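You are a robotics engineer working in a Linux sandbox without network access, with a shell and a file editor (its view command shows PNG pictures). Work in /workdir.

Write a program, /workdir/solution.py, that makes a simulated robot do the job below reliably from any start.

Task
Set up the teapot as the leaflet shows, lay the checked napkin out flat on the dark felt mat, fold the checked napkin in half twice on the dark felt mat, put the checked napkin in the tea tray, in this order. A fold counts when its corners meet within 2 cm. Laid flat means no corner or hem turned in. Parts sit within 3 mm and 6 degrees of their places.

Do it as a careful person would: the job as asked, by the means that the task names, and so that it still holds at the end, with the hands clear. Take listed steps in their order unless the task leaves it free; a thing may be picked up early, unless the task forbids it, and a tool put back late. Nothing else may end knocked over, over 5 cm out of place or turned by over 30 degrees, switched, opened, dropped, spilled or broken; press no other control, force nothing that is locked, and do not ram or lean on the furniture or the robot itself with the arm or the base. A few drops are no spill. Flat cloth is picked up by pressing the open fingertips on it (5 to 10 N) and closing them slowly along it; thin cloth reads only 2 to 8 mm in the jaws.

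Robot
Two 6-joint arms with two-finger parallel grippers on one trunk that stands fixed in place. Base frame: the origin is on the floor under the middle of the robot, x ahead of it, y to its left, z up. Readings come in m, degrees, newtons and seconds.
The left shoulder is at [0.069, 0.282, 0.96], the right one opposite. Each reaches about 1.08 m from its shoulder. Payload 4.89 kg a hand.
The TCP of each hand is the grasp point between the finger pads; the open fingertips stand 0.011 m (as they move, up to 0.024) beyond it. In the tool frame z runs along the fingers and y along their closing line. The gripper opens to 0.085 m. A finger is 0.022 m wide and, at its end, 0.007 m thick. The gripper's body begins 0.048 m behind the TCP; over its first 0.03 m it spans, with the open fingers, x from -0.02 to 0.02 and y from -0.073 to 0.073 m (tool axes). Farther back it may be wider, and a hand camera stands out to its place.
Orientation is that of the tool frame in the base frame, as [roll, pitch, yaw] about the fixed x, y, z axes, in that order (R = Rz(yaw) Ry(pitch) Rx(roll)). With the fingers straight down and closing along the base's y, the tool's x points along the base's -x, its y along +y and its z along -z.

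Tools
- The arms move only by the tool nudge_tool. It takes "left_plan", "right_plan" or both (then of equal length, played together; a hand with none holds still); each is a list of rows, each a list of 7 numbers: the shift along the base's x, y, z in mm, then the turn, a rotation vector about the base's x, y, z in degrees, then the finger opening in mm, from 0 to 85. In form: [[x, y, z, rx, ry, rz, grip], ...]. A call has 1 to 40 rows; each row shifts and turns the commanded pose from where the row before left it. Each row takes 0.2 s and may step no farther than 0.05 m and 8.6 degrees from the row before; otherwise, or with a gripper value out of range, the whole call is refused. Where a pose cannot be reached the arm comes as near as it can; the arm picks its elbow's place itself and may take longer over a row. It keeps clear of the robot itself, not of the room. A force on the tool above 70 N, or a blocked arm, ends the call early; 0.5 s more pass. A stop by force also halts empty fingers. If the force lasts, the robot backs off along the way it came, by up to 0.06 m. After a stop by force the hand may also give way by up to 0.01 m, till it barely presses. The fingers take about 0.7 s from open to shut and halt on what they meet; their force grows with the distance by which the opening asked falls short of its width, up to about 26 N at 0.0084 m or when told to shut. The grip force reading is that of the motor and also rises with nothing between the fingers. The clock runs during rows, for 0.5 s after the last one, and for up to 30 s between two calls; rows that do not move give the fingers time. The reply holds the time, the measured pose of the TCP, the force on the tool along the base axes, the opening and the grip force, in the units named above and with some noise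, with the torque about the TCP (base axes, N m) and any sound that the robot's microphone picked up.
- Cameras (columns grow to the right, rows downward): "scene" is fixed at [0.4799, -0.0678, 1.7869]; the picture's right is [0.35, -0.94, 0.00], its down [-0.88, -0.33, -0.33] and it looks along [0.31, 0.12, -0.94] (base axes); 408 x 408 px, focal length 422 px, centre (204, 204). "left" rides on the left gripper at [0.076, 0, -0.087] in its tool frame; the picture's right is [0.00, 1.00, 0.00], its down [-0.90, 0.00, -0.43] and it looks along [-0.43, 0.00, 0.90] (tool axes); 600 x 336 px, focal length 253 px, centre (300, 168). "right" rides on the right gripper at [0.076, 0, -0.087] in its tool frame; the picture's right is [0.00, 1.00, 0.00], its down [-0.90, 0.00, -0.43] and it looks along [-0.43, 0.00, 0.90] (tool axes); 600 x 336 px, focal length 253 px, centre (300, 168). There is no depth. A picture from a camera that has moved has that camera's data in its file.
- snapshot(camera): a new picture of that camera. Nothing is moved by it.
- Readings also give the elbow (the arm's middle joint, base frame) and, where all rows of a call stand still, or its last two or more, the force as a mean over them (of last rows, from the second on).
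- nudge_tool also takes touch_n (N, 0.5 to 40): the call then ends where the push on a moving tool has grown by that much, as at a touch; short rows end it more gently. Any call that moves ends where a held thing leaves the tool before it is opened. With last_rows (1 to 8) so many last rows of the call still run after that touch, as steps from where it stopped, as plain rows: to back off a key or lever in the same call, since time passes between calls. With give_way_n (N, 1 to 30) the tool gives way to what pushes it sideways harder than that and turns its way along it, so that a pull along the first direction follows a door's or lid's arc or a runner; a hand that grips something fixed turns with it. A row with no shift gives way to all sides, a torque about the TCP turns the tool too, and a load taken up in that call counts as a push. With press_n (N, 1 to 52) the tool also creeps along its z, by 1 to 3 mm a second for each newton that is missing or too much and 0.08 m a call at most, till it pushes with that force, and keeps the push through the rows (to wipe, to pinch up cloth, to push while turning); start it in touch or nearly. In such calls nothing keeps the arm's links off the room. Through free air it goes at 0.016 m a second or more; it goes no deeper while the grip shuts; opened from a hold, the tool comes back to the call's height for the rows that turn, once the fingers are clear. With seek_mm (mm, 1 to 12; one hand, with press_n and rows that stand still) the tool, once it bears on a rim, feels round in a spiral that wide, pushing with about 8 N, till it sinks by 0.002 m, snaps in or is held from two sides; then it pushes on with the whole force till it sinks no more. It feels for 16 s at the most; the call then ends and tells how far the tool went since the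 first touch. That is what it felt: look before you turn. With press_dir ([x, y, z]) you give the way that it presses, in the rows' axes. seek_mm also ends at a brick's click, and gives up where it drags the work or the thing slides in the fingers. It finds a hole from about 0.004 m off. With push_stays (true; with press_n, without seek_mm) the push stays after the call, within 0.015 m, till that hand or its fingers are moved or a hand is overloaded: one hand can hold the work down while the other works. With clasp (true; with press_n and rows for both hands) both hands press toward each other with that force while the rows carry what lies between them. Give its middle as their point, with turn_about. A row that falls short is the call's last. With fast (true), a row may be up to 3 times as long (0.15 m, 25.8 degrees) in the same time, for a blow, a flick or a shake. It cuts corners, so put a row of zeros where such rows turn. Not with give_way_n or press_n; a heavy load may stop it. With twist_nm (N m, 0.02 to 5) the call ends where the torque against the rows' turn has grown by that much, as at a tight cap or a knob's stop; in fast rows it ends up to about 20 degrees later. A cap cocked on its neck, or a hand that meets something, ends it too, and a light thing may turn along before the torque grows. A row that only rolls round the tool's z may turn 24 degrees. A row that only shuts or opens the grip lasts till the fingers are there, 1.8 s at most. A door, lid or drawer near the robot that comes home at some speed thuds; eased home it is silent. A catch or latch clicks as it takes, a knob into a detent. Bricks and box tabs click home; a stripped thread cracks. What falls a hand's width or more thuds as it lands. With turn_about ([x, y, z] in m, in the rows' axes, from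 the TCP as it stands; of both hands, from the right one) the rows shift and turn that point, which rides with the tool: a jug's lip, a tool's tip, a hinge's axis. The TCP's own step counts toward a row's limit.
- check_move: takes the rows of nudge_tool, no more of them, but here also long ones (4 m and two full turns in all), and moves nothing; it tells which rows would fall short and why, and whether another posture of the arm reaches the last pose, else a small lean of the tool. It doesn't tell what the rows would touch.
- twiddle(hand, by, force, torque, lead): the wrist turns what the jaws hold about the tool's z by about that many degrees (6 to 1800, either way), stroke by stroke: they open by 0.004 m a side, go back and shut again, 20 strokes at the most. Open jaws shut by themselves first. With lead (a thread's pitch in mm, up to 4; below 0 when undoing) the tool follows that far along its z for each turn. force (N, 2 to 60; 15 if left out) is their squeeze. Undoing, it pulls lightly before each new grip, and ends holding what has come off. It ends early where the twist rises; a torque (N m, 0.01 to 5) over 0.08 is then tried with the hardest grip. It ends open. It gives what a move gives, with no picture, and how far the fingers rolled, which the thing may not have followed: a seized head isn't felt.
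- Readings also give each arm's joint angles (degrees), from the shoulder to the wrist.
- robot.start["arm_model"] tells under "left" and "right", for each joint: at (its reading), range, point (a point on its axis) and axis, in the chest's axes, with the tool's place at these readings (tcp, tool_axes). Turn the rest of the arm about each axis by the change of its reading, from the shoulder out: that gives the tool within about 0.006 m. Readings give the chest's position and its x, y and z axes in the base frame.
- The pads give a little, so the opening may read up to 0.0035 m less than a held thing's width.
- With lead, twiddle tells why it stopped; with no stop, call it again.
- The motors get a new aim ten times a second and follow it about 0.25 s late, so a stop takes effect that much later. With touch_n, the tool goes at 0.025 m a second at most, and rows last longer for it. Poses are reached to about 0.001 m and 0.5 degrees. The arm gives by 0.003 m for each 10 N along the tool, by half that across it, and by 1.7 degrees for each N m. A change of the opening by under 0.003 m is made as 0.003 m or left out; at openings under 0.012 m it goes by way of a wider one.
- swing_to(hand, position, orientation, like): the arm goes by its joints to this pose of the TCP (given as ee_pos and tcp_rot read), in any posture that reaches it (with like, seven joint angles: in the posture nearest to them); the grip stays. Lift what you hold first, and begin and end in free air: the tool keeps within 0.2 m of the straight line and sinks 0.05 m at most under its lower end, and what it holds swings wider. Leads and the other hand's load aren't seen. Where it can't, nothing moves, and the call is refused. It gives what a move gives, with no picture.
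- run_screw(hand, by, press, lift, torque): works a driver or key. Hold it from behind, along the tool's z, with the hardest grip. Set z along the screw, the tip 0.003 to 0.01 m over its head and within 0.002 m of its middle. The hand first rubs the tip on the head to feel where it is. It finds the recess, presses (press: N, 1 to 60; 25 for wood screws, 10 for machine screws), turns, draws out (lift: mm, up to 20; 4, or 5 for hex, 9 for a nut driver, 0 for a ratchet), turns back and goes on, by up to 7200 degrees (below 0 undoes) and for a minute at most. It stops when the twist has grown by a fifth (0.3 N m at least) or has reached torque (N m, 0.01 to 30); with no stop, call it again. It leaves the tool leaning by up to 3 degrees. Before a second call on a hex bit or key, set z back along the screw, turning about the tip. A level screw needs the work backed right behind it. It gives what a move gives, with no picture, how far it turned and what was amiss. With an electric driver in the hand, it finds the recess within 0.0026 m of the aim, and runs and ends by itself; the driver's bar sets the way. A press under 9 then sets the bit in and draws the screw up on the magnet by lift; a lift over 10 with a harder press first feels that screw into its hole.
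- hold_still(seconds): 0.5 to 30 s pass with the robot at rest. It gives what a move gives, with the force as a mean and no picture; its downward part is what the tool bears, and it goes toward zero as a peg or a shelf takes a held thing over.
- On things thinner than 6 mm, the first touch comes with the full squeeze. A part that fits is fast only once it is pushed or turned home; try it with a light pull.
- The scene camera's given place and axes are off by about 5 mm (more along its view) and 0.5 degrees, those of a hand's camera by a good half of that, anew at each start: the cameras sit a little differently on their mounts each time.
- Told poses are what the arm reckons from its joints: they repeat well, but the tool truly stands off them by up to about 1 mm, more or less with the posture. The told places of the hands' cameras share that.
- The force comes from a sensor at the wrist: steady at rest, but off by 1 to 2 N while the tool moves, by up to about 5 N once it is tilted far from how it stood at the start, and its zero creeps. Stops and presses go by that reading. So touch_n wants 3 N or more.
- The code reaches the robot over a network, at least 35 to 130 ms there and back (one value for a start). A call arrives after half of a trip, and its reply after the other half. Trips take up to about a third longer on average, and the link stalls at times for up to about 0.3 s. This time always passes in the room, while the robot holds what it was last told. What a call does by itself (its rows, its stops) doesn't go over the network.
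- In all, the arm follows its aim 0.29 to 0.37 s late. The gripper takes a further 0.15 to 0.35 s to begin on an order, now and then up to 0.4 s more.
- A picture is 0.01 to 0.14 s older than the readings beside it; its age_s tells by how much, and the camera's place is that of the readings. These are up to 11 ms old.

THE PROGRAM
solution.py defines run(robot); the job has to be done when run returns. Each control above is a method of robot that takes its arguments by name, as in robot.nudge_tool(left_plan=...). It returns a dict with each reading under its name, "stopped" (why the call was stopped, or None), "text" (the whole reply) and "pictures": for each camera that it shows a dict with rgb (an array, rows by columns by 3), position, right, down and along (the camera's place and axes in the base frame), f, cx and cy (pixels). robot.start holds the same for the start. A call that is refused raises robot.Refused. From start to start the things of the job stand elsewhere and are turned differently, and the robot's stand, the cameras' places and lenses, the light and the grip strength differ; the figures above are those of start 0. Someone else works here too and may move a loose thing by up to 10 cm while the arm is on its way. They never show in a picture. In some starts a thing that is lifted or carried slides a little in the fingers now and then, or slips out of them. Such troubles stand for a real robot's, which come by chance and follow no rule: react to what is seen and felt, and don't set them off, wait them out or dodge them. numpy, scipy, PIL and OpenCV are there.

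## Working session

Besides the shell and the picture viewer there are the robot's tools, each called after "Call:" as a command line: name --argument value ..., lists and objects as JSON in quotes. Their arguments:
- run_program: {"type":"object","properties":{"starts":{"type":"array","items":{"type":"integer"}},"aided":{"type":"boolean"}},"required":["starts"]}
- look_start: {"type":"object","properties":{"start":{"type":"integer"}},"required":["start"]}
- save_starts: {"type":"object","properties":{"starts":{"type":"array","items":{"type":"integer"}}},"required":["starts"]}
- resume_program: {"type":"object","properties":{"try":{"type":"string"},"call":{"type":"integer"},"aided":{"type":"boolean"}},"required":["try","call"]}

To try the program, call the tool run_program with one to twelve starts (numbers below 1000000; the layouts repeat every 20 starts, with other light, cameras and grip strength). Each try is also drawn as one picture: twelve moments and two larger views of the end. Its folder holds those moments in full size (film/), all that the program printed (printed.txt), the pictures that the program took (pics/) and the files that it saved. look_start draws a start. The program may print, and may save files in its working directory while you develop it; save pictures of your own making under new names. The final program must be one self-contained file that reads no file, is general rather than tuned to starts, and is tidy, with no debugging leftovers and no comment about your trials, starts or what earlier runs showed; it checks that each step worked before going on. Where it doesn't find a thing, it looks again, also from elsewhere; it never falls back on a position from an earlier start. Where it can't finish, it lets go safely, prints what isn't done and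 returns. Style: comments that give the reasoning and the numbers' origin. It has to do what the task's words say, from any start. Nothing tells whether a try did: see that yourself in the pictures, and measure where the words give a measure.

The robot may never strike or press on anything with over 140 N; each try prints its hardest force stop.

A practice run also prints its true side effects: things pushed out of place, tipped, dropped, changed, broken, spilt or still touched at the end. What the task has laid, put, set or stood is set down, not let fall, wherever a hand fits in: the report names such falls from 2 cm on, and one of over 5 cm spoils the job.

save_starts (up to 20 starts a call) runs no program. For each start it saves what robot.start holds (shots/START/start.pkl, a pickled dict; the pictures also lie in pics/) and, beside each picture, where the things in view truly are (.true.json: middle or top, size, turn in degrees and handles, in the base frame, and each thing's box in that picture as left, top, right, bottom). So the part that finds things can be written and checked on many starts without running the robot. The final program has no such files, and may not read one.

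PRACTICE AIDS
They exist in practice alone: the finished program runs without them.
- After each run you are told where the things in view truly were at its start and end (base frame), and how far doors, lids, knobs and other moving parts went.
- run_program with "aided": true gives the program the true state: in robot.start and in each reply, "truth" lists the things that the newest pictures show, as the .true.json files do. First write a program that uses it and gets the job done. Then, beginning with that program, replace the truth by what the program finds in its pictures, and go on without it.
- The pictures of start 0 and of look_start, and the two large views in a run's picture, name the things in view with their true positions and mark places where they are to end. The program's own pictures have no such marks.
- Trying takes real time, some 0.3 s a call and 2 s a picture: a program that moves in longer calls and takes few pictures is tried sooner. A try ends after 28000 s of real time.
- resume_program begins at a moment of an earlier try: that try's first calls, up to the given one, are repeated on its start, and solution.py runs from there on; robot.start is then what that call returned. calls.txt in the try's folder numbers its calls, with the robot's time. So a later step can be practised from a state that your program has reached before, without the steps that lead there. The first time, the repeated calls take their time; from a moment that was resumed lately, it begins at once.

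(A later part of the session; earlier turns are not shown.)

```bash
cd /workdir/dev; cat head.txt p1_core.py; cat final.py mk.sh e8.py dbg.py
```

```text
"""Sets up the teapot on its warmer, then lays out, folds and stows the checked napkin.

The rigid parts are found by fitting their known outlines to the pictures, and each is measured
again in the hand and in its seat. The napkin is opened by its corners, laid over the table's
edge, stroked flat, folded twice by pinching and draping, and drawn into the tray. It is looked at
after each of these steps; where one has gone wrong, the napkin is begun anew as it lies.

Lengths are in m and angles in degrees, unless a comment says otherwise; openings are in mm.
"""
import itertools

import cv2
import numpy as np
from scipy import ndimage
from scipy.interpolate import CubicSpline
from scipy.spatial.transform import Rotation

MM = 0.001
UP = np.array([0.0, 0.0, 1.0])
ROW_S = 0.2                  # duration of one row of nudge_tool
OPEN = 85.0                  # widest opening, mm
TABLE = 0.74                 # a standard table's height; a first guess that the hands' cameras refine


class Stuck(Exception):
    """A step that could not be done; the message says which."""


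# ---------------------------------------------------------------- geometry

def unit(v):
    v = np.asarray(v, float)
    return v / (np.linalg.norm(v, axis=-1, keepdims=True) + 1e-12)


def wrap(degrees, period=360.0):
    return (degrees + period / 2) % period - period / 2


def ramp(value, none, full):
    return np.clip((value - none) / (full - none), 0, 1)


def heading(v):
    return np.degrees(np.arctan2(v[1], v[0]))


def toward(degrees):
    return np.array([np.cos(np.radians(degrees)), np.sin(np.radians(degrees)), 0.0])


def at(xy, z):
    return np.array([xy[0], xy[1], z], float)


def apart(a, b):
    """Distance as seen from above."""
    return float(np.hypot(a[0] - b[0], a[1] - b[1]))


def turned(degrees):
    return Rotation.from_rotvec(np.asarray(degrees, float), degrees=True).as_matrix()


def turn_of(R):
    return Rotation.from_matrix(R).as_rotvec(degrees=True)


class Pose:
    """A rigid frame: origin p and axes R (columns)."""

    def __init__(self, p, R=None):
        self.p = np.array(p, float)
        self.R = np.eye(3) if R is None else R

    def __matmul__(self, other):
        return Pose(self.out(other.p), self.R @ other.R)

    def inverse(self):
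        return Pose(-self.p @ self.R, self.R.T)

    def out(self, points):
        return np.asarray(points) @ self.R.T + self.p

    def into(self, points):
        return (np.asarray(points) - self.p) @ self.R

    def moved(self, shift):
        return Pose(self.p + shift, self.R)

    def raised(self, height):
        return self.moved(height * UP)

    @property
    def yaw(self):
        return heading(self.R[:, 0])

    @property
    def tilt(self):
        return np.degrees(np.arccos(np.clip(self.R[2, 2], -1, 1)))


def shifts_within(*limits, step=1.0):
    """A grid of shifts up to these limits along x, y and z (mm), the smallest first."""
    grid = np.array(list(itertools.product(*(np.arange(-limit, limit + step / 2, step) for limit in limits))))
    return grid[np.argsort(np.linalg.norm(grid, axis=1))] * MM


def upright(p, yaw=0.0):
    return Pose(p, turned(yaw * UP))


FINGERS_DOWN = np.diag([-1.0, 1.0, -1.0])


def tool(p, yaw=0.0, lean=0.0, side=0.0):
    """Tool pose whose camera faces `yaw` and whose fingertips swing `lean` degrees that way.

    Leaning keeps the pads upright; `side` swings the fingertips to the left of `yaw`.
    """
    return Pose(p, turned(yaw * UP) @ turned([0, -lean, 0]) @ turned([side, 0, 0]) @ FINGERS_DOWN)


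def yaw_and_swing(pose):
    """Splits a tool's orientation into a roll about the vertical and a swing away from it."""
    x, y, z, w = Rotation.from_matrix(pose.R @ FINGERS_DOWN).as_quat()
    yaw = wrap(2 * np.degrees(np.arctan2(z, w)))
    return yaw, turn_of(pose.R @ FINGERS_DOWN @ turned(-yaw * UP))


def between(a, b, shares):
    """Tool poses from a to b. The roll never passes 180 degrees, where the wrist has its stop."""
    (yaw_a, swing_a), (yaw_b, swing_b) = yaw_and_swing(a), yaw_and_swing(b)
    return [Pose(a.p + s * (b.p - a.p), turned(swing_a + s * (swing_b - swing_a))
                 @ turned((yaw_a + s * (yaw_b - yaw_a)) * UP) @ FINGERS_DOWN) for s in shares]


def swept_angle(a, b):
    (yaw_a, swing_a), (yaw_b, swing_b) = yaw_and_swing(a), yaw_and_swing(b)
    return np.hypot(yaw_b - yaw_a, np.linalg.norm(swing_b - swing_a))


def tip_reach(opening):
    """How far the fingertips stand beyond the TCP: they ride on 57 mm parallel links,
    which gives the stated 11 mm when open and 24 mm when nearly shut."""
    sideways = 37.6 - (OPEN - opening) / 2
    return min(np.sqrt(57.15 ** 2 - sideways ** 2) - 32.5, 24.0) * MM


def tips_at(point, opening, yaw=0.0, lean=0.0, side=0.0):
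    """Tool pose that has the middle between the fingertips at `point`."""
    pose = tool(point, yaw, lean, side)
    return pose.moved(-tip_reach(opening) * pose.R[:, 2])


# The gripper as boxes in the tool frame: (half x, inner y, outer y, from, to), in mm, with y
# counted from the pad's face and the last two from the fingertip back. Measured in the hand
# camera's pictures: pad, its backing, inner link, outer link.
FINGER_BOXES = np.array([(11, 0, 7, 0, 38), (8, 0, 13, 8, 40), (20, -4, 16, 36, 70), (18, 0, 33, 42, 75)]) * MM
BODY_BOXES = np.array([((-20, -40, -80), (20, 40, -48)),        # knuckles, as stated
                       ((-42, -45, -200), (42, 45, -78)),       # housing and wrist
                       ((55, -24, -125), (105, 24, -72))]) * MM  # camera, with a margin


def gripper_boxes(opening):
    half, tip = opening * MM / 2, tip_reach(opening)
    boxes = []
    for x, inner, outer, start, end in FINGER_BOXES:
        boxes.append([(-x, half + inner, tip - end), (x, half + outer, tip - start)])
        boxes.append([(-x, -half - outer, tip - end), (x, -half - inner, tip - start)])
    return np.concatenate([boxes, BODY_BOXES])


def gripper_points(opening):
    """Points all over the gripper, for clearance checks."""
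    grid = np.array(list(itertools.product((0, 0.5, 1), repeat=3)))
    return np.concatenate([low + grid * (high - low) for low, high in gripper_boxes(opening)])


# ---------------------------------------------------------------- pictures

# The hand camera in the tool frame; columns: right, down, along.
CAMERA = Pose([0.07645, 0.0, -0.087], np.array([[0, 1, 0], [-0.90259, 0, -0.4305], [-0.4305, 0, 0.90259]]).T)


def told_pose(picture):
    u, _, vt = np.linalg.svd(np.array([picture["right"], picture["down"], picture["along"]], float).T)
    return Pose(picture["position"], u @ vt)


class View:
    """A picture with the pose of its camera and, for a hand's camera, of the gripper in it."""

    def __init__(self, picture, camera, gripper=None, opening=OPEN, cast=(0.0, 0.0)):
        self.rgb, self.cast = np.asarray(picture["rgb"]), cast
        self.smooth = cv2.GaussianBlur(self.rgb.astype(np.float32), (0, 0), 0.7)
        self.camera, self.gripper, self.opening = camera, gripper, opening
        self.f = picture["f"]
        self.centre = np.array([picture["cx"], picture["cy"]]) - 0.5
        self.size = np.array(self.rgb.shape[1::-1])
        self.cache = {}

    def pixel(self, points):
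        q = self.camera.into(points)
        return q[..., :2] / np.maximum(q[..., 2:], 1e-3) * self.f + self.centre

    def ray(self, pixels):
        flat = (np.asarray(pixels, float) - self.centre) / self.f
        return unit(np.concatenate([flat, np.ones_like(flat[..., :1])], -1) @ self.camera.R.T)

    def on_level(self, pixels, z):
        ray = self.ray(pixels)
        return self.camera.p + ray * (z - self.camera.p[2]) / np.minimum(ray[..., 2:], -1e-3)

    def sample(self, image, pixels):
        """Values of `image` between its pixels; `pixels` has the shape (m, n, 2)."""
        pixels = np.clip(pixels, -9, 9999).astype(np.float32)
        return np.concatenate([cv2.remap(image, part[..., 0], part[..., 1], cv2.INTER_LINEAR,
                                         borderMode=cv2.BORDER_REPLICATE)
                               for part in np.split(pixels, range(30000, len(pixels), 30000))])

    def tint(self):
        """Per pixel log(red / green) and log(blue / green), less the camera's colour cast."""
        log = np.log(self.smooth + 4)
        return log[..., 0] - log[..., 1] - self.cast[0], log[..., 2] - log[..., 1] - self.cast[1]

    def hidden(self):
        """The pixels that the hand's own fingers cover, and the picture's border."""
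        if "hidden" not in self.cache:
            mask = np.pad(np.zeros(self.size[::-1] - 2, np.uint8), 1, constant_values=1)
            if self.gripper is not None:
                for box in gripper_boxes(self.opening)[:-2]:
                    corners = self.pixel(self.gripper.out(list(itertools.product(*box.T))))
                    cv2.fillConvexPoly(mask, cv2.convexHull(corners.round().astype(np.int32)), 1)
            self.cache["hidden"] = mask > 0
        return self.cache["hidden"]

    def colour(self, name):
        """0 to 1 per pixel: how well it fits the named colour; 0.5 where the fingers are.

        Tints against the felt's grey: glaze (-0.36, 0.18), amber glass (0.3, -0.45),
        tray (0.21, -0.35), table (-0.15, -0.2), wax (0.05, -0.1).
        """
        if name not in self.cache:
            red, blue = self.tint()
            light = self.smooth.mean(2)
            if name == "blue":
                fit = ramp(blue - red, 0.12, 0.25)
            elif name == "warm":
                fit = ramp(red - blue, 0.25, 0.4)
            elif name == "green":
                fit = ramp(np.minimum(-red, -blue), 0.04, 0.1)
            elif name == "grey":
                fit = ramp(np.hypot(red, blue), 0.22, 0.13)
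            elif name == "felt":  # lenient, as it is asked before the cast is known
                fit = ramp(light, 120, 95) * ramp(blue - red, 0.52, 0.4) * ramp(blue, -0.12, -0.07)
            elif name == "white":
                fit = ramp(self.smooth.min(2), 135, 175) * ramp(np.hypot(red, blue), 0.32, 0.22)
            else:  # "line": lighter than both its sides and under 12 mm wide
                width = int(self.f * 6 * MM / (self.camera.p[2] - TABLE)) * 2 + 3
                ground = cv2.morphologyEx(light, cv2.MORPH_OPEN, np.ones((width, width)))
                fit = ramp(light / (ground + 1), 1.08, 1.3) * ramp(np.abs(red - blue), 0.25, 0.15)
            self.cache[name] = np.where(self.hidden(), 0.5, fit).astype(np.float32)
        return self.cache[name]

    def shows(self, points):
        """Which points lie in the picture and not behind the hand's own fingers."""
        pixels = self.pixel(points)
        shown = np.all((pixels > 2) & (pixels < self.size - 3), axis=-1)
        if self.gripper is not None:
            eye = self.gripper.into(self.camera.p)
            way = self.gripper.into(points) - eye + 1e-9
            for low, high in gripper_boxes(self.opening)[:-2]:
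                a, b = (low - 0.7 * MM - eye) / way, (high + 0.7 * MM - eye) / way
                enters, leaves = np.minimum(a, b).max(-1), np.maximum(a, b).min(-1)
                shown &= (enters > leaves) | (enters > 1)
        return shown

    def normals(self, points, tangents):
        pixels = self.pixel(points)
        along = unit(self.pixel(points + 0.1 * MM * tangents) - pixels)
        return pixels, np.stack([-along[..., 1], along[..., 0]], -1)

    def edges_near(self, points, tangents, reach):
        """For each model edge point the colour edge nearest across it, within `reach` pixels."""
        pixels, normals = self.normals(points, tangents)
        along = normals[:, ::-1] * [1, -1]
        steps = np.arange(-reach - 1, reach + 1.01, 0.5)
        line = pixels[:, None] + steps[:, None] * normals[:, None]
        colours = sum(self.sample(self.smooth, line + s * along[:, None]) for s in (-1.5, 0, 1.5)) / 3
        slope = np.linalg.norm(colours[:, 2:] - colours[:, :-2], axis=2)
        inner, steps = slope[:, 1:-1], steps[2:-2]
        peaks = inner * (inner >= slope[:, 2:]) * (inner >= slope[:, :-2])
        # The root keeps a strong edge nearby from drowning a weaker one in the right place.
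        best = (np.sqrt(peaks) * np.exp(-0.5 * (steps / reach) ** 2)).argmax(1)
        rows = np.arange(len(best))
        a, b, c = (slope[rows, best + k] for k in range(3))
        offset = steps[best] + np.clip(0.25 * (a - c) / np.minimum(a - 2 * b + c, -1e-6), -0.5, 0.5)
        return pixels + offset[:, None] * normals, normals, peaks[rows, best] > 5.0  # grain stays under 5

    def edge_strength(self, pixels, normals, blur):
        """0 to 1: how clearly an edge runs across `normals` at `pixels`, give or take `blur` pixels."""
        if blur not in self.cache:
            gx, gy = (cv2.Sobel(self.smooth, cv2.CV_32F, *d, scale=1 / 8) for d in ((1, 0), (0, 1)))
            tensor = np.dstack([(gx * gx).sum(2), 2 * (gx * gy).sum(2), (gy * gy).sum(2)])
            tensor /= tensor[..., :1] + tensor[..., 2:] + 10.0 ** 2  # 10 levels a pixel count half
            self.cache[blur] = cv2.GaussianBlur(tensor, (0, 0), blur)
        tensor = self.sample(self.cache[blur], pixels)
        nx, ny = normals[..., 0], normals[..., 1]
        lead = (tensor[..., 0] - tensor[..., 2]) * (nx * nx - ny * ny) + 2 * tensor[..., 1] * nx * ny
        return np.maximum(lead, 0)


def segments(ends, count):
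    """Points and tangents spread over straight edges given by their ends."""
    a, b = ends[:, None, 0], ends[:, None, 1]
    points = a + (np.arange(count)[:, None] + 0.5) / count * (b - a)
    return points.reshape(-1, 3), np.repeat(unit(b - a)[:, 0], count, axis=0)


def fit_pose(view, outline, pose, spread, reaches):
    """Moves a model until its edges lie on the picture's.

    outline(pose) gives the visible edge points and tangents in the model's frame. `spread`
    says how far the pose may be off (3 shifts in mm, 3 turns in degrees; 0 pins it).
    Returns the pose and the share of the edge that was found within a pixel.
    """
    spread = np.asarray(spread, float) * [MM, MM, MM, 1, 1, 1]
    free = np.flatnonzero(spread)

    def posed(x):
        change = np.zeros(6)
        change[free] = x * spread[free]
        return Pose(pose.p + change[:3], turned(change[3:]) @ pose.R)

    x, share = np.zeros(len(free)), 0.0
    for reach in reaches:
        now = posed(x)
        points, tangents = outline(now)
        if len(points) < 12:
            return now, 0.0
        edges, normals, found = view.edges_near(now.out(points), tangents @ now.R.T, reach)

        def gaps(x):
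            return ((view.pixel(posed(x).out(points)) - edges) * normals).sum(1)

        gap = gaps(x)
        slope = np.stack([(gaps(x + 0.01 * e) - gap) / 0.01 for e in np.eye(len(x))], 1)
        step = np.zeros(len(x))
        for _ in range(6):
            # Neighbouring points err alike, so each counts as if it were 1.5 pixels off.
            weight = found / (1 + ((gap + slope @ step) / (reach / 3)) ** 2) / 1.5 ** 2
            step = -np.linalg.solve(slope.T @ (slope * weight[:, None]) + np.eye(len(x)), slope.T @ (weight * gap) + x)
        x = x + step
        share = np.mean(found & (np.abs(gap + slope @ step) < 1.0))
    return posed(x), share


# Edges of the open right-hand finger in the tool frame (mm), measured with a camera that
# had been calibrated from many viewpoints. The other finger is their mirror image.
FINGER_EDGES = np.array([
    [(11.5, 48.9, -25), (11.5, 48.9, 3)], [(11.3, 44.0, -25), (11.3, 44.0, 3)],
    [(-10.8, 42.65, -25), (-10.8, 42.65, 5)], [(5, 42.2, 9.5), (-6, 42.2, 9.5)],
    [(11, 48.2, -26.7), (11, 44.6, -26.7)], [(11.2, 48.0, 7.2), (11.2, 44.0, 7.2)],
    [(17.5, 66.7, -54), (17.5, 67.9, -44.6)], [(6.4, 66.1, -32.4), (6.4, 61, -30.6)],
    [(7.9, 55.4, -22), (7.9, 55.4, -12)]]) * MM


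def camera_on_tool(pictures):
    """Where a hand's camera truly sits, from the open fingers in its pictures.

    The told mount is some 3 mm off, and the parts fit with 1 mm to spare. The mean of
    several pictures keeps the fingers sharp and washes the background out.
    """
    mean = dict(pictures[0], rgb=np.mean([p["rgb"] for p in pictures], axis=0))
    view = View(mean, Pose(np.zeros(3)))
    points, tangents = segments(np.concatenate([FINGER_EDGES, FINGER_EDGES * [1, -1, 1]]), 10)
    told = CAMERA.inverse()
    shifts = shifts_within(8, 8, 13.6, step=0.8)
    pixels, normals = view.normals(told.out(points) + shifts[:, None], tangents @ told.R.T)
    rough = told.moved(shifts[view.edge_strength(pixels, normals, 1.0).mean(1).argmax()])
    pose, share = fit_pose(view, lambda _: (points, tangents), rough, (3, 3, 3, 0.4, 0.4, 0.4), (2.5, 2, 1.5, 1.5))
    return pose.inverse(), share


# ---------------------------------------------------------------- the arms

class Hand:
    """One arm: its readings, what it can reach, its moves and its camera."""

    def __init__(self, rig, name):
        self.rig, self.name = rig, name
        self.side = 1 if name == "left" else -1
        self.grip = OPEN
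        self.mount, self.cast = CAMERA, (0.0, 0.0)
        start = rig.reading
        # The camera's told place and the tool's differ by a steady fraction of a millimetre.
        # Everything is measured through the camera, so its version is the one to go by.
        self.bias = (told_pose(start["pictures"][name]) @ CAMERA.inverse()).p - start[name + "_ee_pos"]
        model = start["arm_model"][name]
        point, axis = np.array(model["point"]), np.array(model["axis"])

        def span(a, b):
            return np.linalg.norm(np.cross(point[b] - point[a], axis[1]))

        self.base = point[0] + start["chest position"]
        self.upper, self.fore, self.wrist = span(1, 3), span(3, 4), abs((point[6] - point[5]) @ axis[5])
        self.inset = abs((point[5] - point[0]) @ axis[1])
        self.length = abs((model["tcp"] - point[5]) @ axis[6])

    @property
    def pose(self):
        reading = self.rig.reading
        return Pose(reading[self.name + "_ee_pos"] + self.bias,
                    Rotation.from_euler("xyz", reading[self.name + "_tcp_rot"], degrees=True).as_matrix())

    @property
    def opening(self):
        return self.rig.reading[self.name + "_grip_width"] / MM

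    @property
    def force(self):
        return np.array(self.rig.reading[self.name + "_contact_force"])

    def slack(self, pose):
        """By how much the arm could stretch further at this pose; below 0 it is out of reach."""
        fingers = pose.R[:, 2]
        wrist = pose.p - self.length * fingers - self.base
        azimuth = heading(wrist) + self.side * np.degrees(np.arcsin(self.inset / max(apart(wrist, (0, 0)), 0.2)))
        across = toward(azimuth + 90)
        stretch = np.linalg.norm(wrist - (wrist @ across) * across - self.wrist * unit(np.cross(fingers, across)))
        if abs(yaw_and_swing(pose)[0] - azimuth) > 160:  # the last joint stops at 175 degrees
            return -1.0
        return self.upper + self.fore - stretch

    def reaches(self, *poses, spare=4 * MM):
        return all(self.slack(pose) > spare for pose in poses)

    def go(self, *poses, **how):
        return self.rig.go({self: poses}, **how)

    def settle(self, pose, within=0.3 * MM):
        """A move ends up to 1 mm off; short moves after it take that out."""
        for _ in range(3):
            if np.linalg.norm(self.pose.p - pose.p) < within and swept_angle(self.pose, pose) < 0.3:
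                break
            self.go(pose, speed=0.02, rest=1)

        self.rig.set_grips({self: opening})

    def picture(self):
        return self.rig.robot.snapshot(camera=self.name)["pictures"][self.name]

    def view(self, picture=None):
        picture = picture or self.picture()
        gripper = told_pose(picture) @ CAMERA.inverse()
        return View(picture, gripper @ self.mount, gripper, self.opening, self.cast)


def reachable(hand, poses):
    """The first of the poses that the hand reaches with 15 mm to spare, else the nearest."""
    return max(poses, key=lambda pose: min(hand.slack(pose), 15 * MM))


class Rig:
    """The robot: turns lists of tool poses into rows and keeps the newest readings."""

    def __init__(self, robot):
        self.robot, self.reading, self.cast = robot, robot.start, (0.0, 0.0)
        self.left, self.right = self.hands = Hand(self, "left"), Hand(self, "right")

    def nudge(self, plans, **options):
        """Plays rows, 40 to a call. Returns why the robot stopped early, or None."""
        for first in range(0, len(next(iter(plans.values()))), 40):
            rows = {hand.name + "_plan": np.asarray(plan, float)[first:first + 40].tolist()
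                    for hand, plan in plans.items()}
            self.reading = self.robot.nudge_tool(**rows, **options)
            if self.reading["stopped"]:
                return self.reading["stopped"]
        return None

    def go(self, paths, speed=0.2, spin=35.0, rest=0, **options):
        """Takes each hand through its poses, all in step. speed: m/s, spin: degrees/s."""
        paths = {hand: [hand.pose, *poses] for hand, poses in paths.items()}
        seconds = np.max([[max(np.linalg.norm(b.p - a.p) / speed, swept_angle(a, b) / spin)
                           for a, b in zip(poses, poses[1:])] for poses in paths.values()], axis=0)
        clock = np.r_[0, np.cumsum(seconds + 1e-6)]
        ticks = np.interp(np.linspace(0, clock[-1], int(np.ceil(clock[-1] / ROW_S)) + 1), clock, range(len(clock)))
        plans = {}
        for hand, poses in paths.items():
            legs = np.minimum(ticks.astype(int), len(poses) - 2)
            stops = [between(poses[leg], poses[leg + 1], [tick - leg])[0] for leg, tick in zip(legs, ticks)]
            plans[hand] = [[*(b.p - a.p) / MM, *turn_of(b.R @ a.R.T), hand.grip] for a, b in zip(stops, stops[1:])]
            plans[hand] += [[0] * 6 + [hand.grip]] * rest
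        return self.nudge(plans, **options)

    def set_grips(self, openings):
        for hand, opening in openings.items():
            hand.grip = float(np.clip(opening, 0, OPEN))
        return self.nudge({hand: [[0] * 6 + [hand.grip]] * 2 for hand in openings})

    def scene(self):
        picture = self.robot.snapshot(camera="scene")["pictures"]["scene"]
        return View(picture, told_pose(picture), cast=self.cast)
"""Builds the final solution.py: the parts without their debugging lines."""
import glob, re, sys
text = open('/workdir/dev/head.txt').read() + ''.join(open(f).read() for f in sorted(glob.glob('/workdir/dev/p[0-9]_*.py')))
text = re.sub(r'        for hand, path in paths.items\(\):\n            if not hand.reaches\(\*path, spare=0\):\n.*"REACH".*\n', '', text)
text = re.sub(r'(?m)^ *(note|seen|snap)\(.*\n', '', text)
text = text.replace('''        sheet = self.sheet(hand.view(), middle, 0.35, hand)
        return sheet
''', '''        return self.sheet(hand.view(), middle, 0.35, hand)
''')
out = sys.argv[1] if len(sys.argv) > 1 else '/workdir/solution.py'
open(out, 'w').write(text)
compile(text, out, 'exec')
print(len(text.splitlines()), 'lines')
#!/bin/bash
# mk.sh extra.py ... : solution.py = parts + extras
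cd /workdir/dev
cat p[0-9]_*.py "$@" > ../solution.py
python -m py_compile ../solution.py && wc -l ../solution.py
class TimeUp(BaseException): pass
_nudge = Rig.nudge
LIMIT = 1250
def _limited(self, plans, **o):
    if self.reading["time_s"] > LIMIT: raise TimeUp()
    return _nudge(self, plans, **o)
Rig.nudge = _limited
_finish = Napkin.finish
def _fin(self):
    save_state(self.table)
    print("TEA DONE", self.rig.reading["time_s"])
    _finish(self)
    print("ALL DONE", self.rig.reading["time_s"])
Napkin.finish = _fin
_safe = let_go_safely
def let_go_safely(table):
    import traceback
    print(traceback.format_exc()); _safe(table)
_run = run
def run(robot):
    try: _run(robot)
    except TimeUp: print("STUCK TimeUp()")


np.set_printoptions(suppress=True, precision=4, linewidth=200)
def truth_of(reply):
    out = {}
    for t in reply.get("truth") or []:
        out.setdefault(t["name"] + ("_top" if "top" in t else ""), t)
    return out
def shot(rig, cam, name):
    r = rig.robot.snapshot(camera=cam)
    cv2.imwrite(f"{name}.png", r["pictures"][cam]["rgb"][:, :, ::-1])
    import pickle
    r["last"] = {k: v for k, v in rig.reading.items() if k != "pictures"}
    pickle.dump(r, open(f"{name}.pkl", "wb"))
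    return r
def state(hand, label=""):
    r = hand.rig.reading
    n = hand.name
    print(label, n, "p", hand.pose.p, "F", r[n + "_contact_force"], "T", r[n + "_ft_torque"], "w %.1f" % hand.opening, "gf", r[n + "_gripper_force"], r.get("stopped"), "t", r["time_s"])
def note(*words):
    def f(w):
        if isinstance(w, (float, np.floating)): return round(float(w), 3)
        if isinstance(w, tuple): return " ".join(str(f(x)) for x in w)
        return w
    print(*[f(w) for w in words])
def save_state(table, name="state.pkl"):
    import pickle
    rig = table.rig
    pickle.dump(dict(start=rig.robot.start if not hasattr(rig, "start0") else rig.start0, cast=rig.cast,
                     hands={h.name: (h.mount.p, h.mount.R, h.cast, table.level[h], h.grip) for h in rig.hands},
                     place={t.name: (p.p, p.R) for t, p in table.place.items()}, shift=table.scene_shift, front=table.front), open(name, "wb"))
def load_state(robot, path):
    import pickle
    d = pickle.load(open(path, "rb"))
    class Stub: start = d["start"]
    rig = Rig(Stub); rig.robot = robot; rig.start0 = d["start"]; rig.cast = d["cast"]
    rig.reading = robot.hold_still(seconds=0.5)
    table = Table(rig)
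    for h in rig.hands:
        p, R, h.cast, table.level[h], h.grip = d["hands"][h.name]; h.mount = Pose(p, R)
    things = {t.name: t for t in (MAT, TRAY, WARMER, *PARTS)}
    table.place.update({things[n]: Pose(*v) for n, v in d["place"].items()})
    table.scene_shift, table.front = d["shift"], d["front"]
    return table
def nap(rig, label, cam="scene"):
    r = shot(rig, cam, label)
    t = truth_of(r).get("checked napkin")
    print(label, None if t is None else {k: v for k, v in t.items() if k not in ("name", "box", "corners")})
    return t
_seen = [0]
_RIG = []
_snap0 = Hand.picture
def _picture(self):
    r = self.rig.robot.snapshot(camera=self.name); _RIG[:] = [r, self.rig]
    return r["pictures"][self.name]
Hand.picture = _picture
def seen(label, sh):
    import pickle
    _seen[0] += 1; name = "%02d%s" % (_seen[0], label)
    r, rig = _RIG
    t = truth_of(r).get("checked napkin")
    v = sh.view; c = sh.middle if sh.found and label != "close" else at(sh.low + np.array(sh.mask.shape) * MM / 2, sh.z)
    half = 200 if label != "close" else 100; sc = 200 / half
    s = np.arange(-half, half, 1 / sc) * MM
    X, Y = np.meshgrid(-s, -s, indexing="ij")
    im = v.sample(v.rgb, v.pixel(np.dstack([c[0] + X, c[1] + Y, 0 * X + sh.z])))[:, :, ::-1].copy()
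    def px(q): return (int((c[1] - q[1] + half * MM) / MM * sc), int((c[0] - q[0] + half * MM) / MM * sc))
    if sh.found:
        for p, cut in zip(sh.outline[::3], sh.cut[::3]): cv2.circle(im, px(p), 0, (0, 0, 255) if cut else (255, 255, 0), -1)
        for k in sh.corners():
            col = (0, 255, 0) if k.true else (0, 255, 255)
            cv2.line(im, px(k.p), px(k.p - 0.015 * k.inward), col, 2 if k.true else 1)
            if k.score > 0.4: cv2.putText(im, "%d" % (k.score * 100), px(k.p - 0.02 * k.inward + (0, 0.015, 0)), 0, 0.45, col, 1)
    if t and "own_corners" in t:
        K = np.array(t["own_corners"])
        for k, p in enumerate(K):
            q = v.on_level(v.pixel(p), sh.z); cv2.circle(im, px(q), 7, (255, 0, 0), 1); cv2.putText(im, str(k), px(q + (-0.012, -0.008, 0)), 0, 0.4, (255, 0, 0), 1)
        D = np.linalg.norm(K[:, None] - K, axis=2) / MM
        print(name, "t", rig.reading["time_s"], "open", t["lies_open"], "top", t["top_z"], "K", (K * 1000).round().astype(int).tolist(), "near", np.sort(D, 1)[:, 1].max().round(), "all", D.max().round())
    cv2.imwrite(name + ".png", im)
    pickle.dump(dict(rgb=v.rgb, f=v.f, c=v.centre, cam=(v.camera.p, v.camera.R), grip=None if v.gripper is None else (v.gripper.p, v.gripper.R), opening=v.opening, cast=v.cast, low=sh.low, shape=sh.mask.shape, z=sh.z, t=t), open(name + ".pkl", "wb"))

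def snap(label, *cams):
    rig = _RIG[1]
    for cam in cams or ("scene",):
        _seen[0] += 1; name = "%02d%s" % (_seen[0], label)
        r = rig.robot.snapshot(camera=cam)
        im = r["pictures"][cam]["rgb"][:, :, ::-1]
        if cam == "scene": im = cv2.resize(im[90:330, 70:310], (400, 400), interpolation=cv2.INTER_CUBIC)
        else: im = im[::-1, ::-1][:, 100:500]
        cv2.imwrite(name + ".png", im)
        t = truth_of(r).get("checked napkin")
        if t and "own_corners" in t and cam == (cams or ("scene",))[0]:
            print(name, "t", rig.reading["time_s"], "open", t["lies_open"], "K", (np.array(t["own_corners"]) * 1000).round().astype(int).tolist(), "tips", [(tips(h) * 1000).round().astype(int).tolist() for h in rig.hands], "w", [round(h.opening, 1) for h in rig.hands])
import builtins, sys
_log = open("log.txt", "w") if __name__ != "lib" and "lib" not in sys.modules else sys.stdout
def print(*a, **k):
    builtins.print(*a, file=_log, flush=True)
    if a and str(a[0]).startswith(("TEA DONE", "ALL DONE", "STUCK", "starting on", "Traceback")): builtins.print(*a)
```

```bash
cd /workdir/dev; cat p2_things.py p3_table.py
```

```text
# ---------------------------------------------------------------- the things and how to find them
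# Sizes are in mm, measured in calibrated close-ups. A thing's frame has its origin in the
# middle of its foot and z up; the pot's x runs toward its handle.

def circle(radius, z, count=24):
    angle = np.arange(count) * 2 * np.pi / count
    return np.c_[radius * np.cos(angle), radius * np.sin(angle), np.full(count, z)] * MM


def rectangle(half_x, half_y, z):
    corners = np.array([(half_x, half_y, z), (-half_x, half_y, z), (-half_x, -half_y, z), (half_x, -half_y, z)])
    return np.stack([corners, np.roll(corners, -1, axis=0)], 1) * MM


def resampled(line, step):
    line = np.array(line, float)
    run = np.r_[0, np.cumsum(np.linalg.norm(np.diff(line, axis=0), axis=1))]
    return np.stack([np.interp(np.arange(step / 2, run[-1], step), run, column) for column in line.T], 1)


def curve(corners):
    """A smooth (r, z) line through the corners, in steps of 0.05 mm."""
    r, z = np.array(corners, float).T
    heights = np.arange(z[0], z[-1], 0.05)
    return np.c_[CubicSpline(z, r)(heights), heights]


class Thing:
    """The shape and colours of something rigid.

    section: its cut through the axis as (r, z) corners; rings: circular edges (r, z);
    flanks: curved sides as (r, z) lines from the bottom up; tubes: (x, z, radius) lines;
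    bars: straight edges; probes: (points, colour, wanted) for the rough search;
    posts: (x, y, radius, top) cylinders that enclose it, for clearance checks.
    """

    def __init__(self, name, probes, posts=(), section=None, rings=(), flanks=(), tubes=(), bars=None,
                 yaws=(0.0,), grid=3.0):
        self.name, self.probes, self.rings, self.bars, self.yaws = name, probes, rings, bars, yaws
        self.grid, self.posts = grid * MM, np.array(posts).reshape(-1, 4) * MM
        self.flanks = [curve(flank) * MM for flank in flanks]
        self.tubes = [resampled(tube, 3.5) * MM for tube in tubes]
        self.solid = np.zeros((200, 140), np.uint8)  # half-millimetre cells, z by r
        if section is not None:
            cv2.fillPoly(self.solid, [np.round(np.array(section) * 2).astype(np.int32)], 1)
            self.solid = cv2.erode(self.solid, np.ones((3, 3)))
        self.turns = len(yaws) > 1

    def posts_at(self, pose):
        feet = pose.out(self.posts[:, :3] * (1, 1, 0))
        return np.c_[feet[:, :2], self.posts[:, 2], feet[:, 2] + self.posts[:, 3]]

    def blocks(self, points, eye):
        """Which points this thing hides from the eye, all in its own frame."""
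        way = points[:, None] + unit(eye - points)[:, None] * np.arange(2, 120, 1.5)[:, None] * MM
        r, z = np.hypot(way[..., 0], way[..., 1]) * 2 / MM, way[..., 2] * 2 / MM
        inside = (z >= 0) & (self.solid[np.clip(z, 0, 199).astype(int), np.minimum(r, 139).astype(int)] > 0)
        for tube in self.tubes:
            for x, height, radius in tube[::2]:
                inside |= np.linalg.norm(way - (x, 0, height), axis=-1) < radius - 1 * MM
        return inside.any(1)

    def edges(self, eye):
        """Points and tangents of the edges and silhouettes that face the eye, in its own frame."""
        found = [] if self.bars is None else [segments(self.bars, int(np.clip(apart(*self.bars[0]) / (4 * MM), 4, 40)))]
        for radius, z in self.rings:
            points = circle(radius, z, 48)
            found.append((points, unit(np.cross(UP, points))))
        for flank in self.flanks:
            dr, dz = unit(np.gradient(flank, axis=0)).T
            cosine = (flank[:, 0] + dr * (eye[2] - flank[:, 1]) / np.maximum(dz, 1e-3)) / apart(eye, (0, 0))
            real = np.abs(cosine) < 1
            for side in (1, -1) if real.any() else ():
                angle = np.radians(heading(eye)) + side * np.arccos(cosine[real])
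                out = np.c_[np.cos(angle), np.sin(angle), 0 * angle]
                points = out * flank[real, :1] + UP * flank[real, 1:]
                tangents = unit(np.cross(out * dz[real, None] - UP * dr[real, None], eye - points))
                run = np.r_[0, np.cumsum(np.linalg.norm(np.diff(points, axis=0), axis=1))]
                spaced = np.unique(run // (3 * MM), return_index=True)[1]
                found.append((points[spaced], tangents[spaced]))
        for tube in self.tubes:
            middle = np.c_[tube[:, 0], 0 * tube[:, 0], tube[:, 1]]
            along = unit(np.gradient(middle, axis=0))
            found += [(middle + side * tube[:, 2:] * unit(np.cross(along, eye - middle)), along) for side in (1, -1)]
        points, tangents = map(np.concatenate, zip(*found))
        seen = ~self.blocks(points, eye)
        return points[seen], tangents[seen]

    def outline(self, view, pose, others):
        """The edges that show in a picture; `others` are (thing, pose) pairs that may hide some."""
        points, tangents = self.edges(pose.into(view.camera.p))
        seen = view.shows(pose.out(points))
        for thing, place in others:
            seen &= ~thing.blocks(place.into(pose.out(points)), place.into(view.camera.p))
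        return points[seen], tangents[seen]

    def fit(self, view, pose, spread, others=(), reaches=(4, 2.5, 1.5, 1.5)):
        """The highlight along a glazed tube passes for its edge, so several turns are tried."""
        turns = (0, -4, 4, -8, 8) if self.tubes and spread[5] else (0,)
        return max((fit_pose(view, lambda now: self.outline(view, now, others), pose @ upright((0, 0, 0), turn), spread, reaches)
                    for turn in turns), key=lambda fit: fit[1])

    def seek(self, view, poses, spread, others=()):
        """Fits from the first of the poses and, if that leaves doubt, from those others that
        have the most edges under them. Returns the best pose and its share, as fit_pose does."""
        best, best_share = self.fit(view, poses[0], spread, others)
        points, tangents = self.outline(view, poses[0], others)
        if best_share < 0.85 and len(points):
            spots, along = np.array([(pose.out(points), tangents @ pose.R.T) for pose in poses]).swapaxes(0, 1)
            for index in np.argsort(-view.edge_strength(*view.normals(spots, along), 1.0).mean(1))[:24:4]:
                pose, share = self.fit(view, poses[index], spread, others)
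                if share > best_share + 0.06:
                    best, best_share = pose, share
        return best, best_share

    def likeness(self, view, places, R):
        """0 to 1 for each of the places: how well the colours there fit this thing."""
        score = np.ones(len(places))
        for points, colour, wanted in self.probes:
            alive = np.flatnonzero(score > 0.08)
            score[score <= 0.08] = 0
            if len(alive):
                spots = places[alive, None] + points @ R.T
                if colour == "edge":
                    pixels, normals = view.normals(spots, np.cross(UP, points) @ R.T / MM / 25)
                    share = ramp(view.edge_strength(pixels, normals, 1.0).mean(1), 0.0, 0.6)
                else:
                    share = view.sample(view.colour(colour), view.pixel(spots)).mean(1)
                score[alive] *= share if wanted else 1 - share
        return score

    def candidates(self, view, low, high, z, count=4):
        """The likeliest upright poses with the foot at height z, between the corners low and high."""
        x, y = np.meshgrid(np.arange(low[0], high[0], self.grid), np.arange(low[1], high[1], self.grid))
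        places = np.c_[x.ravel(), y.ravel(), np.full(x.size, z)]
        first, colour, _ = self.probes[0]  # the first probe does not depend on the turn: a quick sieve
        places = places[view.sample(view.colour(colour), view.pixel(places[:, None] + first)).mean(1) > 0.3]
        scores = np.array([self.likeness(view, places, turned(yaw * UP)) for yaw in self.yaws])
        found = []
        while len(found) < count and scores.size and scores.max() > 0:
            turn, place = np.unravel_index(scores.argmax(), scores.shape)
            found.append((upright(places[place], self.yaws[turn]), scores.max()))
            scores[:, np.linalg.norm(places - places[place], axis=1) < 15 * MM] = 0
        return found


def all_round(points):
    """The points and their copies at each quarter turn."""
    return np.concatenate([np.array(points) @ turned(yaw * UP).T for yaw in (0, 90, 180, 270)]) * MM


def spokes(radii, z, beside=0.0):
    """Points along the four arms of the cross, or that far beside them."""
    return all_round([(r, side * beside, z) for r in radii for side in ((1, -1) if beside else (0,))])


def line_points(*points):
    return np.array(points, float) * MM


WARMER = Thing("warmer",
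               probes=[(circle(53, 44, 12), "blue", True), (circle(25, 30, 12), "blue", True),
                       (circle(80, 20), "blue", False), (circle(56, 44), "edge", True)],
               section=[(0, 0), (56, 0), (56, 44), (50, 44), (50, 6), (0, 6)], rings=[(55.9, 44), (49.8, 44)],
               flanks=[[(55.9, 6), (55.9, 42)]],
               bars=all_round([[(50.3, y, 44), (55.3, y, 44)] for y in (3.7, -3.7)]),  # the notches
               posts=[(*circle(53, 0, 48)[k, :2] / MM, 4, 44) for k in range(48)])
GLASS = Thing("tealight glass",
              probes=[(circle(14, 11, 8), "warm", True), (circle(21, 12, 16), "warm", True),
                      (circle(40, 6, 8)[::2], "white", False), (circle(23.4, 12), "edge", True)],
              section=[(0, 0), (22, 0), (23.4, 2), (23.4, 13), (20.5, 13), (20.5, 3), (0, 3)],
              rings=[(23.4, 13), (20.5, 13), (23.4, 2.2), (20.5, 2.6)], flanks=[[(23.4, 2), (23.4, 13)]],
              posts=[(0, 0, 23.5, 13)])
TEALIGHT = Thing("tealight",
                 probes=[(circle(7, 16, 6), "white", True), (circle(15, 16, 12), "white", True),
                         (circle(27, 16, 16), "white", False), (circle(19, 16), "edge", True)],
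                 section=[(0, 0), (19, 0), (19, 16), (0, 16)], rings=[(19, 16), (19, 0.5)],
                 flanks=[[(19, 1), (19, 15)]], posts=[(0, 0, 19, 16)])
CROSS = Thing("warmer cross",
              probes=[(circle(1, 14, 3), "line", True), (spokes((12, 20, 28), 14), "line", True),
                      (spokes((38, 46, 55), 14), "line", True), (spokes((22, 45), 14, 12), "line", False),
                      (spokes((72,), 14), "line", False)],
              bars=all_round([*([(6, y, 14), (59, y, 14)] for y in (2, -2)), [(60, -1, 14), (60, 1, 14)]]),
              posts=[(*p[:2] / MM, 5, 14) for p in spokes(range(0, 57, 8), 0)], yaws=np.arange(0, 90, 4.0), grid=2.0)
POT_SIDE = [(31.5, 2.4), (42.5, 8.4), (46.5, 16.4), (49.3, 27.4), (48.4, 38.4), (45.4, 50.4), (37.3, 62.4)]
POT = Thing("teapot",
            probes=[(circle(38, 62, 12), "blue", True), (circle(14, 76, 8), "blue", False),
                    (circle(25, 76), "edge", True), (circle(110, 40, 12), "blue", False),
                    (line_points((58, 0, 60), (66, 0, 60), (74, 0, 58), (80, 0, 45)), "blue", True),
                    (line_points((-60, 0, 32), (-68, 0, 42), (-75, 0, 56), (-81, 0, 66)), "blue", True),
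                    (line_points((68, 16, 60), (68, -16, 60), (-72, 18, 48), (-72, -18, 48)), "blue", False)],
            section=[(0, 0), *POT_SIDE, (30, 69), (28, 76), (25, 76), (25, 68), (45, 40), (40, 8), (0, 4)],
            rings=[(25, 76)], flanks=[POT_SIDE],
            tubes=[[(46, 58.2, 5.6), (66.8, 60.3, 5.6), (74.7, 56.6, 5.6), (78.4, 50.6, 5.6), (79.4, 35.9, 5.6),
                    (74.8, 26.5, 5.6), (69.8, 24, 5.6), (52, 20.9, 5.6)],
                   [(-53.4, 26.8, 9.1), (-66.2, 34.6, 7.8), (-69.5, 40.4, 7.2), (-73.7, 57.1, 5.8), (-83.8, 69.7, 4.9)]],
            posts=[(0, 0, 50, 50), (0, 0, 44, 62), (0, 0, 32, 76), (55, 0, 7, 65), (67, 0, 7, 65), (79, 0, 7, 62),
                   (-58, 0, 10, 42), (-70, 0, 8, 60), (-81, 0, 7, 75)], yaws=np.arange(0, 360, 6.0))
INFUSER = Thing("tea infuser",
                probes=[(circle(24.5, 60, 12), "grey", True), (circle(12, 60, 8), "grey", True),
                        (circle(24.5, 60), "line", True), (circle(27.5, 60), "edge", True),
                        (circle(21.7, 60), "edge", True), (circle(38, 60, 12), "blue", False)],
                section=[(0, 0), (21, 0), (23.8, 3), (23.8, 50), (27.5, 50.5), (27.5, 60), (21.7, 60), (21.7, 4), (0, 4)],
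                rings=[(27.5, 60.2), (21.7, 60.2), (27.5, 50.5), (23.8, 3)], flanks=[[(23.8, 4), (23.8, 48)]],
                posts=[(0, 0, 27.5, 60)], grid=2.0)
LID = Thing("teapot lid",
            probes=[(circle(10, 20, 6), "blue", True), (circle(22, 12, 12), "blue", True),
                    (circle(38, 10, 16), "blue", False), (circle(28, 10), "edge", True)],
            section=[(0, 0), (20, 0), (20, 6), (28, 7), (28, 10.3), (6.5, 16), (8.5, 28), (7, 33), (0, 33)],
            rings=[(28, 10.3)], flanks=[[(6.6, 17), (8.6, 27), (8.2, 31)]], posts=[(0, 0, 28, 14), (0, 0, 9, 33)])

MAT_HALF, MAT_THICK = 180.0, 3.0
MAT = Thing("felt mat",
            probes=[(circle(120, 0, 12), "felt", True), (segments(rectangle(168, 168, 0), 8)[0], "felt", True),
                    (segments(rectangle(192, 192, 0), 8)[0], "felt", False)],
            bars=rectangle(MAT_HALF, MAT_HALF, 0), yaws=np.arange(-45, 45, 5.0), grid=8.0)
TRAY_FLOOR, TRAY_INSIDE = 6.0, np.array([186.0, 111.0])
TRAY = Thing("tea tray",
             probes=[(circle(60, 6, 12), "warm", True), (segments(rectangle(185, 110, 24), 8)[0], "warm", True),
                     (segments(rectangle(215, 138, 10), 8)[0], "warm", False)],
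             bars=rectangle(194, 119, 21), yaws=np.arange(-90, 90, 5.0), grid=8.0,
             posts=[(*p[:2] / MM, 7, 24) for p in segments(rectangle(190, 115, 0), 36)[0]])


def colour_cast(view, mat):
    """The tint that a camera gives the grey felt."""
    x, y = np.meshgrid(*[np.linspace(-0.16, 0.16, 25)] * 2)
    points = mat.out(np.c_[x.ravel(), y.ravel(), 0 * x.ravel()])
    pixels = view.pixel(points[view.shows(points)])[None]
    return tuple(float(np.median(view.sample(tint, pixels))) + old for tint, old in zip(view.tint(), view.cast))


# ---------------------------------------------------------------- what stands where

PARTS = (GLASS, TEALIGHT, CROSS, POT, INFUSER, LID)  # in the leaflet's order


class Table:
    """Knows where things stand, finds them again, and moves the hands safely among them."""

    def __init__(self, rig):
        self.rig = rig
        self.place = {}                      # thing -> its pose when last seen
        self.level = {}                      # hand -> height of the felt as that arm reckons it
        self.scene_shift = np.zeros(3)       # what the scene camera's findings are off by
        self.front = 0.0                     # x of the table's near edge

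    # -- surveying

    def parked(self, hand):
        """Beside and in front of the table, out of the scene camera's sight lines."""
        return tool((hand.base[0] + 0.36, hand.base[1] + hand.side * 0.03, hand.base[2] + 0.05))

    def park(self, *hands):
        for hand in hands or self.rig.hands:
            if np.linalg.norm(hand.pose.p - self.parked(hand).p) > 0.02:
                self.travel(hand, self.parked(hand))

    def scene(self):
        view = self.rig.scene()
        view.camera = view.camera.moved(self.scene_shift)
        return view

    def overviews(self):
        """Pictures of the whole table: the scene camera's, then the hands' from high up."""
        yield self.scene()
        for hand in self.rig.right, self.rig.left:
            hand.go(tool((self.parked(hand).p[0] + 0.15, hand.base[1] / 2, TABLE + 0.4), 0, 25), rest=1)
            view = hand.view()
            hand.go(self.parked(hand))
            yield view

    def fixture(self, thing, low, high, z):
        """Finds the mat or the tray between the corners low and high."""
        for view in self.overviews():
            for pose, score in thing.candidates(view, low, high, z, 1):
                if score > 0.3:
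                    return thing.fit(view, pose, (10, 10, 0, 0, 0, 5))[0]
        raise Stuck(f"the {thing.name} is not to be seen")

    def survey(self):
        """Calibrates the cameras and finds mat, tray, warmer and the loose parts."""
        rig = self.rig
        rig.go({hand: [self.parked(hand)] for hand in rig.hands})
        rough = self.fixture(MAT, (0.5, -0.6), (1.1, 0.6), TABLE + MAT_THICK * MM)
        rig.cast = colour_cast(self.scene(), rough)
        for hand in rig.hands:
            self.place[MAT] = self.calibrate(hand, rough)
        middle = self.place[MAT].p
        self.scene_shift = at(middle - rough.p, 0)
        self.front = middle[0] - (MAT_HALF + 35) * MM
        self.place[TRAY] = self.fixture(TRAY, middle - (0.3, 0.7, 0), middle + (0.3, 0.7, 0), TABLE)
        view = self.scene()
        for thing in (WARMER, *PARTS):
            self.spot(thing, view)

    def calibrate(self, hand, mat):
        """Looks at the mat from two sides: the fingers tell the camera's mount, the mat's
        edges (a 36 cm square) its place and height, the felt the colour cast."""
        pictures = [self.rig.robot.start["pictures"][hand.name]]
        for yaw, back, lean in ((-20, 0.12, 0), (-50, 0.17, 15)):
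            hand.go(tool(mat.p - back * toward(hand.side * yaw) + 0.24 * UP, hand.side * yaw, lean), rest=1)
            pictures.append(hand.picture())
        hand.go(self.parked(hand))
        mount, share = camera_on_tool(pictures)
        if share > 0.5:
            hand.mount = mount
        views = [hand.view(picture) for picture in pictures[1:]]
        # The scene camera may be 2 cm off, and the tray's edge runs that near the mat's.
        fits = [max((MAT.fit(view, mat.moved(shift), (15, 15, 5, 0, 0, 3), reaches=(12, 8, 4, 2, 1.5, 1.5))
                     for shift in shifts_within(18, 18, 0, step=18)), key=lambda fit: fit[1])[0] for view in views]
        mat = upright(np.mean([fit.p for fit in fits], axis=0), fits[0].yaw)
        hand.cast = colour_cast(views[0], mat)
        self.level[hand] = mat.p[2]
        note("cal", hand.name, share, mount.p - CAMERA.p, [f.p for f in fits], hand.cast)
        return mat

    def ground(self, xy, hand=None):
        """Height of what lies under xy: felt, tray or bare table."""
        felt = self.level[hand or self.rig.right]
        if np.all(np.abs(self.place[TRAY].into(at(xy, 0))[:2]) < TRAY_INSIDE * MM):
            return felt + (TRAY_FLOOR - MAT_THICK) * MM
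        if np.all(np.abs(self.place[MAT].into(at(xy, 0))[:2]) < MAT_HALF * MM):
            return felt
        return felt - MAT_THICK * MM

    def spot(self, thing, view):
        """Looks for a thing in a scene picture, first where it last was. Tells whether it was found."""
        middle, last = self.place[MAT].p, self.place.get(thing)
        # Wood is as warm as amber glass, and the leaflet's drawings are as blue as the warmer.
        least = 0.7 if thing is GLASS else 0.45
        if last:
            for pose, score in thing.candidates(view, last.p - 0.008, last.p + 0.008, middle[2], 1):
                if score > least and abs(wrap(pose.yaw - last.yaw, 90 if thing is CROSS else 180)) * thing.turns < 10:
                    return True
        for pose, score in thing.candidates(view, middle - (0.25, 0.65, 0), middle + (0.25, 0.6, 0), middle[2], 8):
            if score > least and (thing is not WARMER or self.ground(pose.p) > self.ground(middle)):
                self.place[thing] = upright(at(pose.p, self.ground(pose.p)), pose.yaw)
                return True
        return False

    def others(self, thing):
        return [(other, pose) for other, pose in self.place.items() if other is not thing and other.solid.any()]

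    def measure(self, thing, view, near, radius, z=None):
        """The thing's exact pose in a hand's picture, searched within `radius` of `near`, or None."""
        best, best_share = None, 0.55
        for rough, score in thing.candidates(view, near - radius, near + radius, near[2] if z is None else z, 3):
            if score < 0.2 or best_share > 0.75:
                break
            for flip in (0, 180) if thing is POT else (0,):  # from afar, spout and handle look alike
                pose, share = thing.fit(view, upright(rough.p, rough.yaw + flip), (5, 5, 2, 3, 3, 5 * thing.turns),
                                        self.others(thing), reaches=(6, 4, 2.5, 1.5, 1.5))
                if share > best_share:
                    best, best_share = pose, share
        note("measure", thing.name, None if best is None else (best.p, best.yaw, best.tilt), best_share)
        return best

    def refit(self, thing, view, poses):
        """The exact pose of a thing that stands about as one of the poses does, or None."""
        pose, share = thing.seek(view, poses, (2, 2, 2, 3, 3, 3 * thing.turns), self.others(thing))
        note("refit", thing.name, (pose.p - poses[0].p) / MM, turn_of(pose.R @ poses[0].R.T), share)
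        return pose if share > 0.45 else None

    def search(self, thing):
        """Looks the table over with the hands' cameras for a thing that the scene camera does not show."""
        middle = self.place[MAT].p
        for hand, aside in ((self.rig.right, 0.0), (self.rig.right, -0.28), (self.rig.left, 0.12), (self.rig.left, 0.35)):
            for ahead in (-0.1, 0.08):
                spot = middle + (ahead, aside, 0)
                self.travel(hand, tool(spot + (-0.05, 0, 0.17), 0, 5))
                view = hand.view()
                pose = self.measure(thing, view, spot, 0.2, self.ground(spot, hand))
                if pose:
                    self.place[thing] = pose
                    return
            self.park(hand)
        raise Stuck(f"the {thing.name} is not to be found")

    # -- keeping clear

    def posts(self, skip=()):
        return np.concatenate([thing.posts_at(pose) for thing, pose in self.place.items() if thing not in skip])

    def clearance(self, points, posts):
        """Least distance from the points to the posts, or to the leaflet that leans back
        from about 8 cm behind the mat."""
        middle = self.place[MAT].p
        leaflet = middle[0] + (MAT_HALF + 70) * MM + 0.4 * (points[:, 2] - middle[2]) - points[:, 0]
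        low, high = points.min(0) - 0.1, points.max(0) + 0.1
        posts = posts[np.all((posts[:, :2] > low[:2]) & (posts[:, :2] < high[:2]), axis=1)]
        gaps = np.maximum(np.linalg.norm(points[:, None, :2] - posts[:, :2], axis=2) - posts[:, 2],
                          points[:, None, 2] - posts[:, 3])
        return min(gaps.min(initial=0.1), leaflet.min())

    def route(self, start, via, goal, points, posts, margin):
        """Poses from start by way of `via` to goal, each raised as far as the posts ask, and those raises."""
        run = np.cumsum([0, apart(start.p, via), apart(via, goal.p) + 1e-6])
        shares = np.linspace(0, 1, int(max(run[2] / 0.015, swept_angle(start, goal) / 6, abs(start.p[2] - goal.p[2]) / 0.02)) + 2)
        poses = between(start, goal, shares)
        raises = []
        for pose, share in zip(poses, shares):
            pose.p[:2] = [np.interp(share * run[2], run, corners) for corners in zip(start.p[:2], via, goal.p[:2])]
            spots = pose.out(points)
            near = posts[np.linalg.norm(posts[:, :2] - pose.p[:2], axis=1) < 0.2 + posts[:, 2]]
            over = np.linalg.norm(spots[:, None, :2] - near[:, :2], axis=2) < near[:, 2] + margin
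            raises.append((near[:, 3] + 0.6 * margin - spots[:, 2:])[over].max(initial=0))
        # The arm rounds corners, so it climbs two steps early and not much steeper than 45 degrees.
        steps = np.abs(np.subtract.outer(*[np.arange(len(poses))] * 2))
        raises = (np.array(raises) - 0.02 * np.maximum(steps - 1, 0)).max(1)
        return [pose.raised(height) for pose, height in zip(poses, raises)], raises

    def travel(self, hand, goal, load=None, skip=(), land=True):
        """Goes to `goal` over or round what stands about; without `land` it stays above what is there.

        A load (points in the tool frame) goes by the lowest way, so that it does not fall far
        if it slips, and slowly over things: stretching out at 0.1 m/s, the arm sags by up to 1 cm.
        Returns why the move stopped early, or None.
        """
        start, posts, points = hand.pose, self.posts(skip), gripper_points(hand.opening)
        vias, margin, speed = [start.p[:2]], 25 * MM, 0.22
        if load is not None:
            points, margin, speed = np.concatenate([points, load]), 22 * MM, 0.08
            middle, way = (start.p + goal.p) / 2, goal.p - start.p
            vias += [(middle + along * way + aside * unit(np.cross(UP, way)))[:2]
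                     for along in (-0.5, -0.25, 0, 0.25, 0.5) for aside in (-0.18, -0.12, -0.06, 0.06, 0.12, 0.18)]

        def cost(route):
            poses, raises = route
            lengths = np.linalg.norm(np.diff([pose.p for pose in poses], axis=0), axis=1)
            beyond = min(pose.p[0] for pose in poses) < min(start.p[0], goal.p[0], self.front + 0.04) - 0.01
            return lengths @ (1 + (raises[1:] / 0.025) ** 2) + 10 * beyond + 10 * (not hand.reaches(*poses, spare=0))

        poses, raises = min((self.route(start, via, goal, points, posts, margin) for via in vias), key=cost)
        legs = [[poses[0]]] * bool(raises[0] > 3 * MM) + [poses[1:]] + [[goal]] * bool(land and raises[-1] > 0)
        for leg in legs:
            stopped = hand.go(*leg, speed=0.05 if load is not None and raises.any() else speed)
            if stopped:
                return stopped
        return None
```

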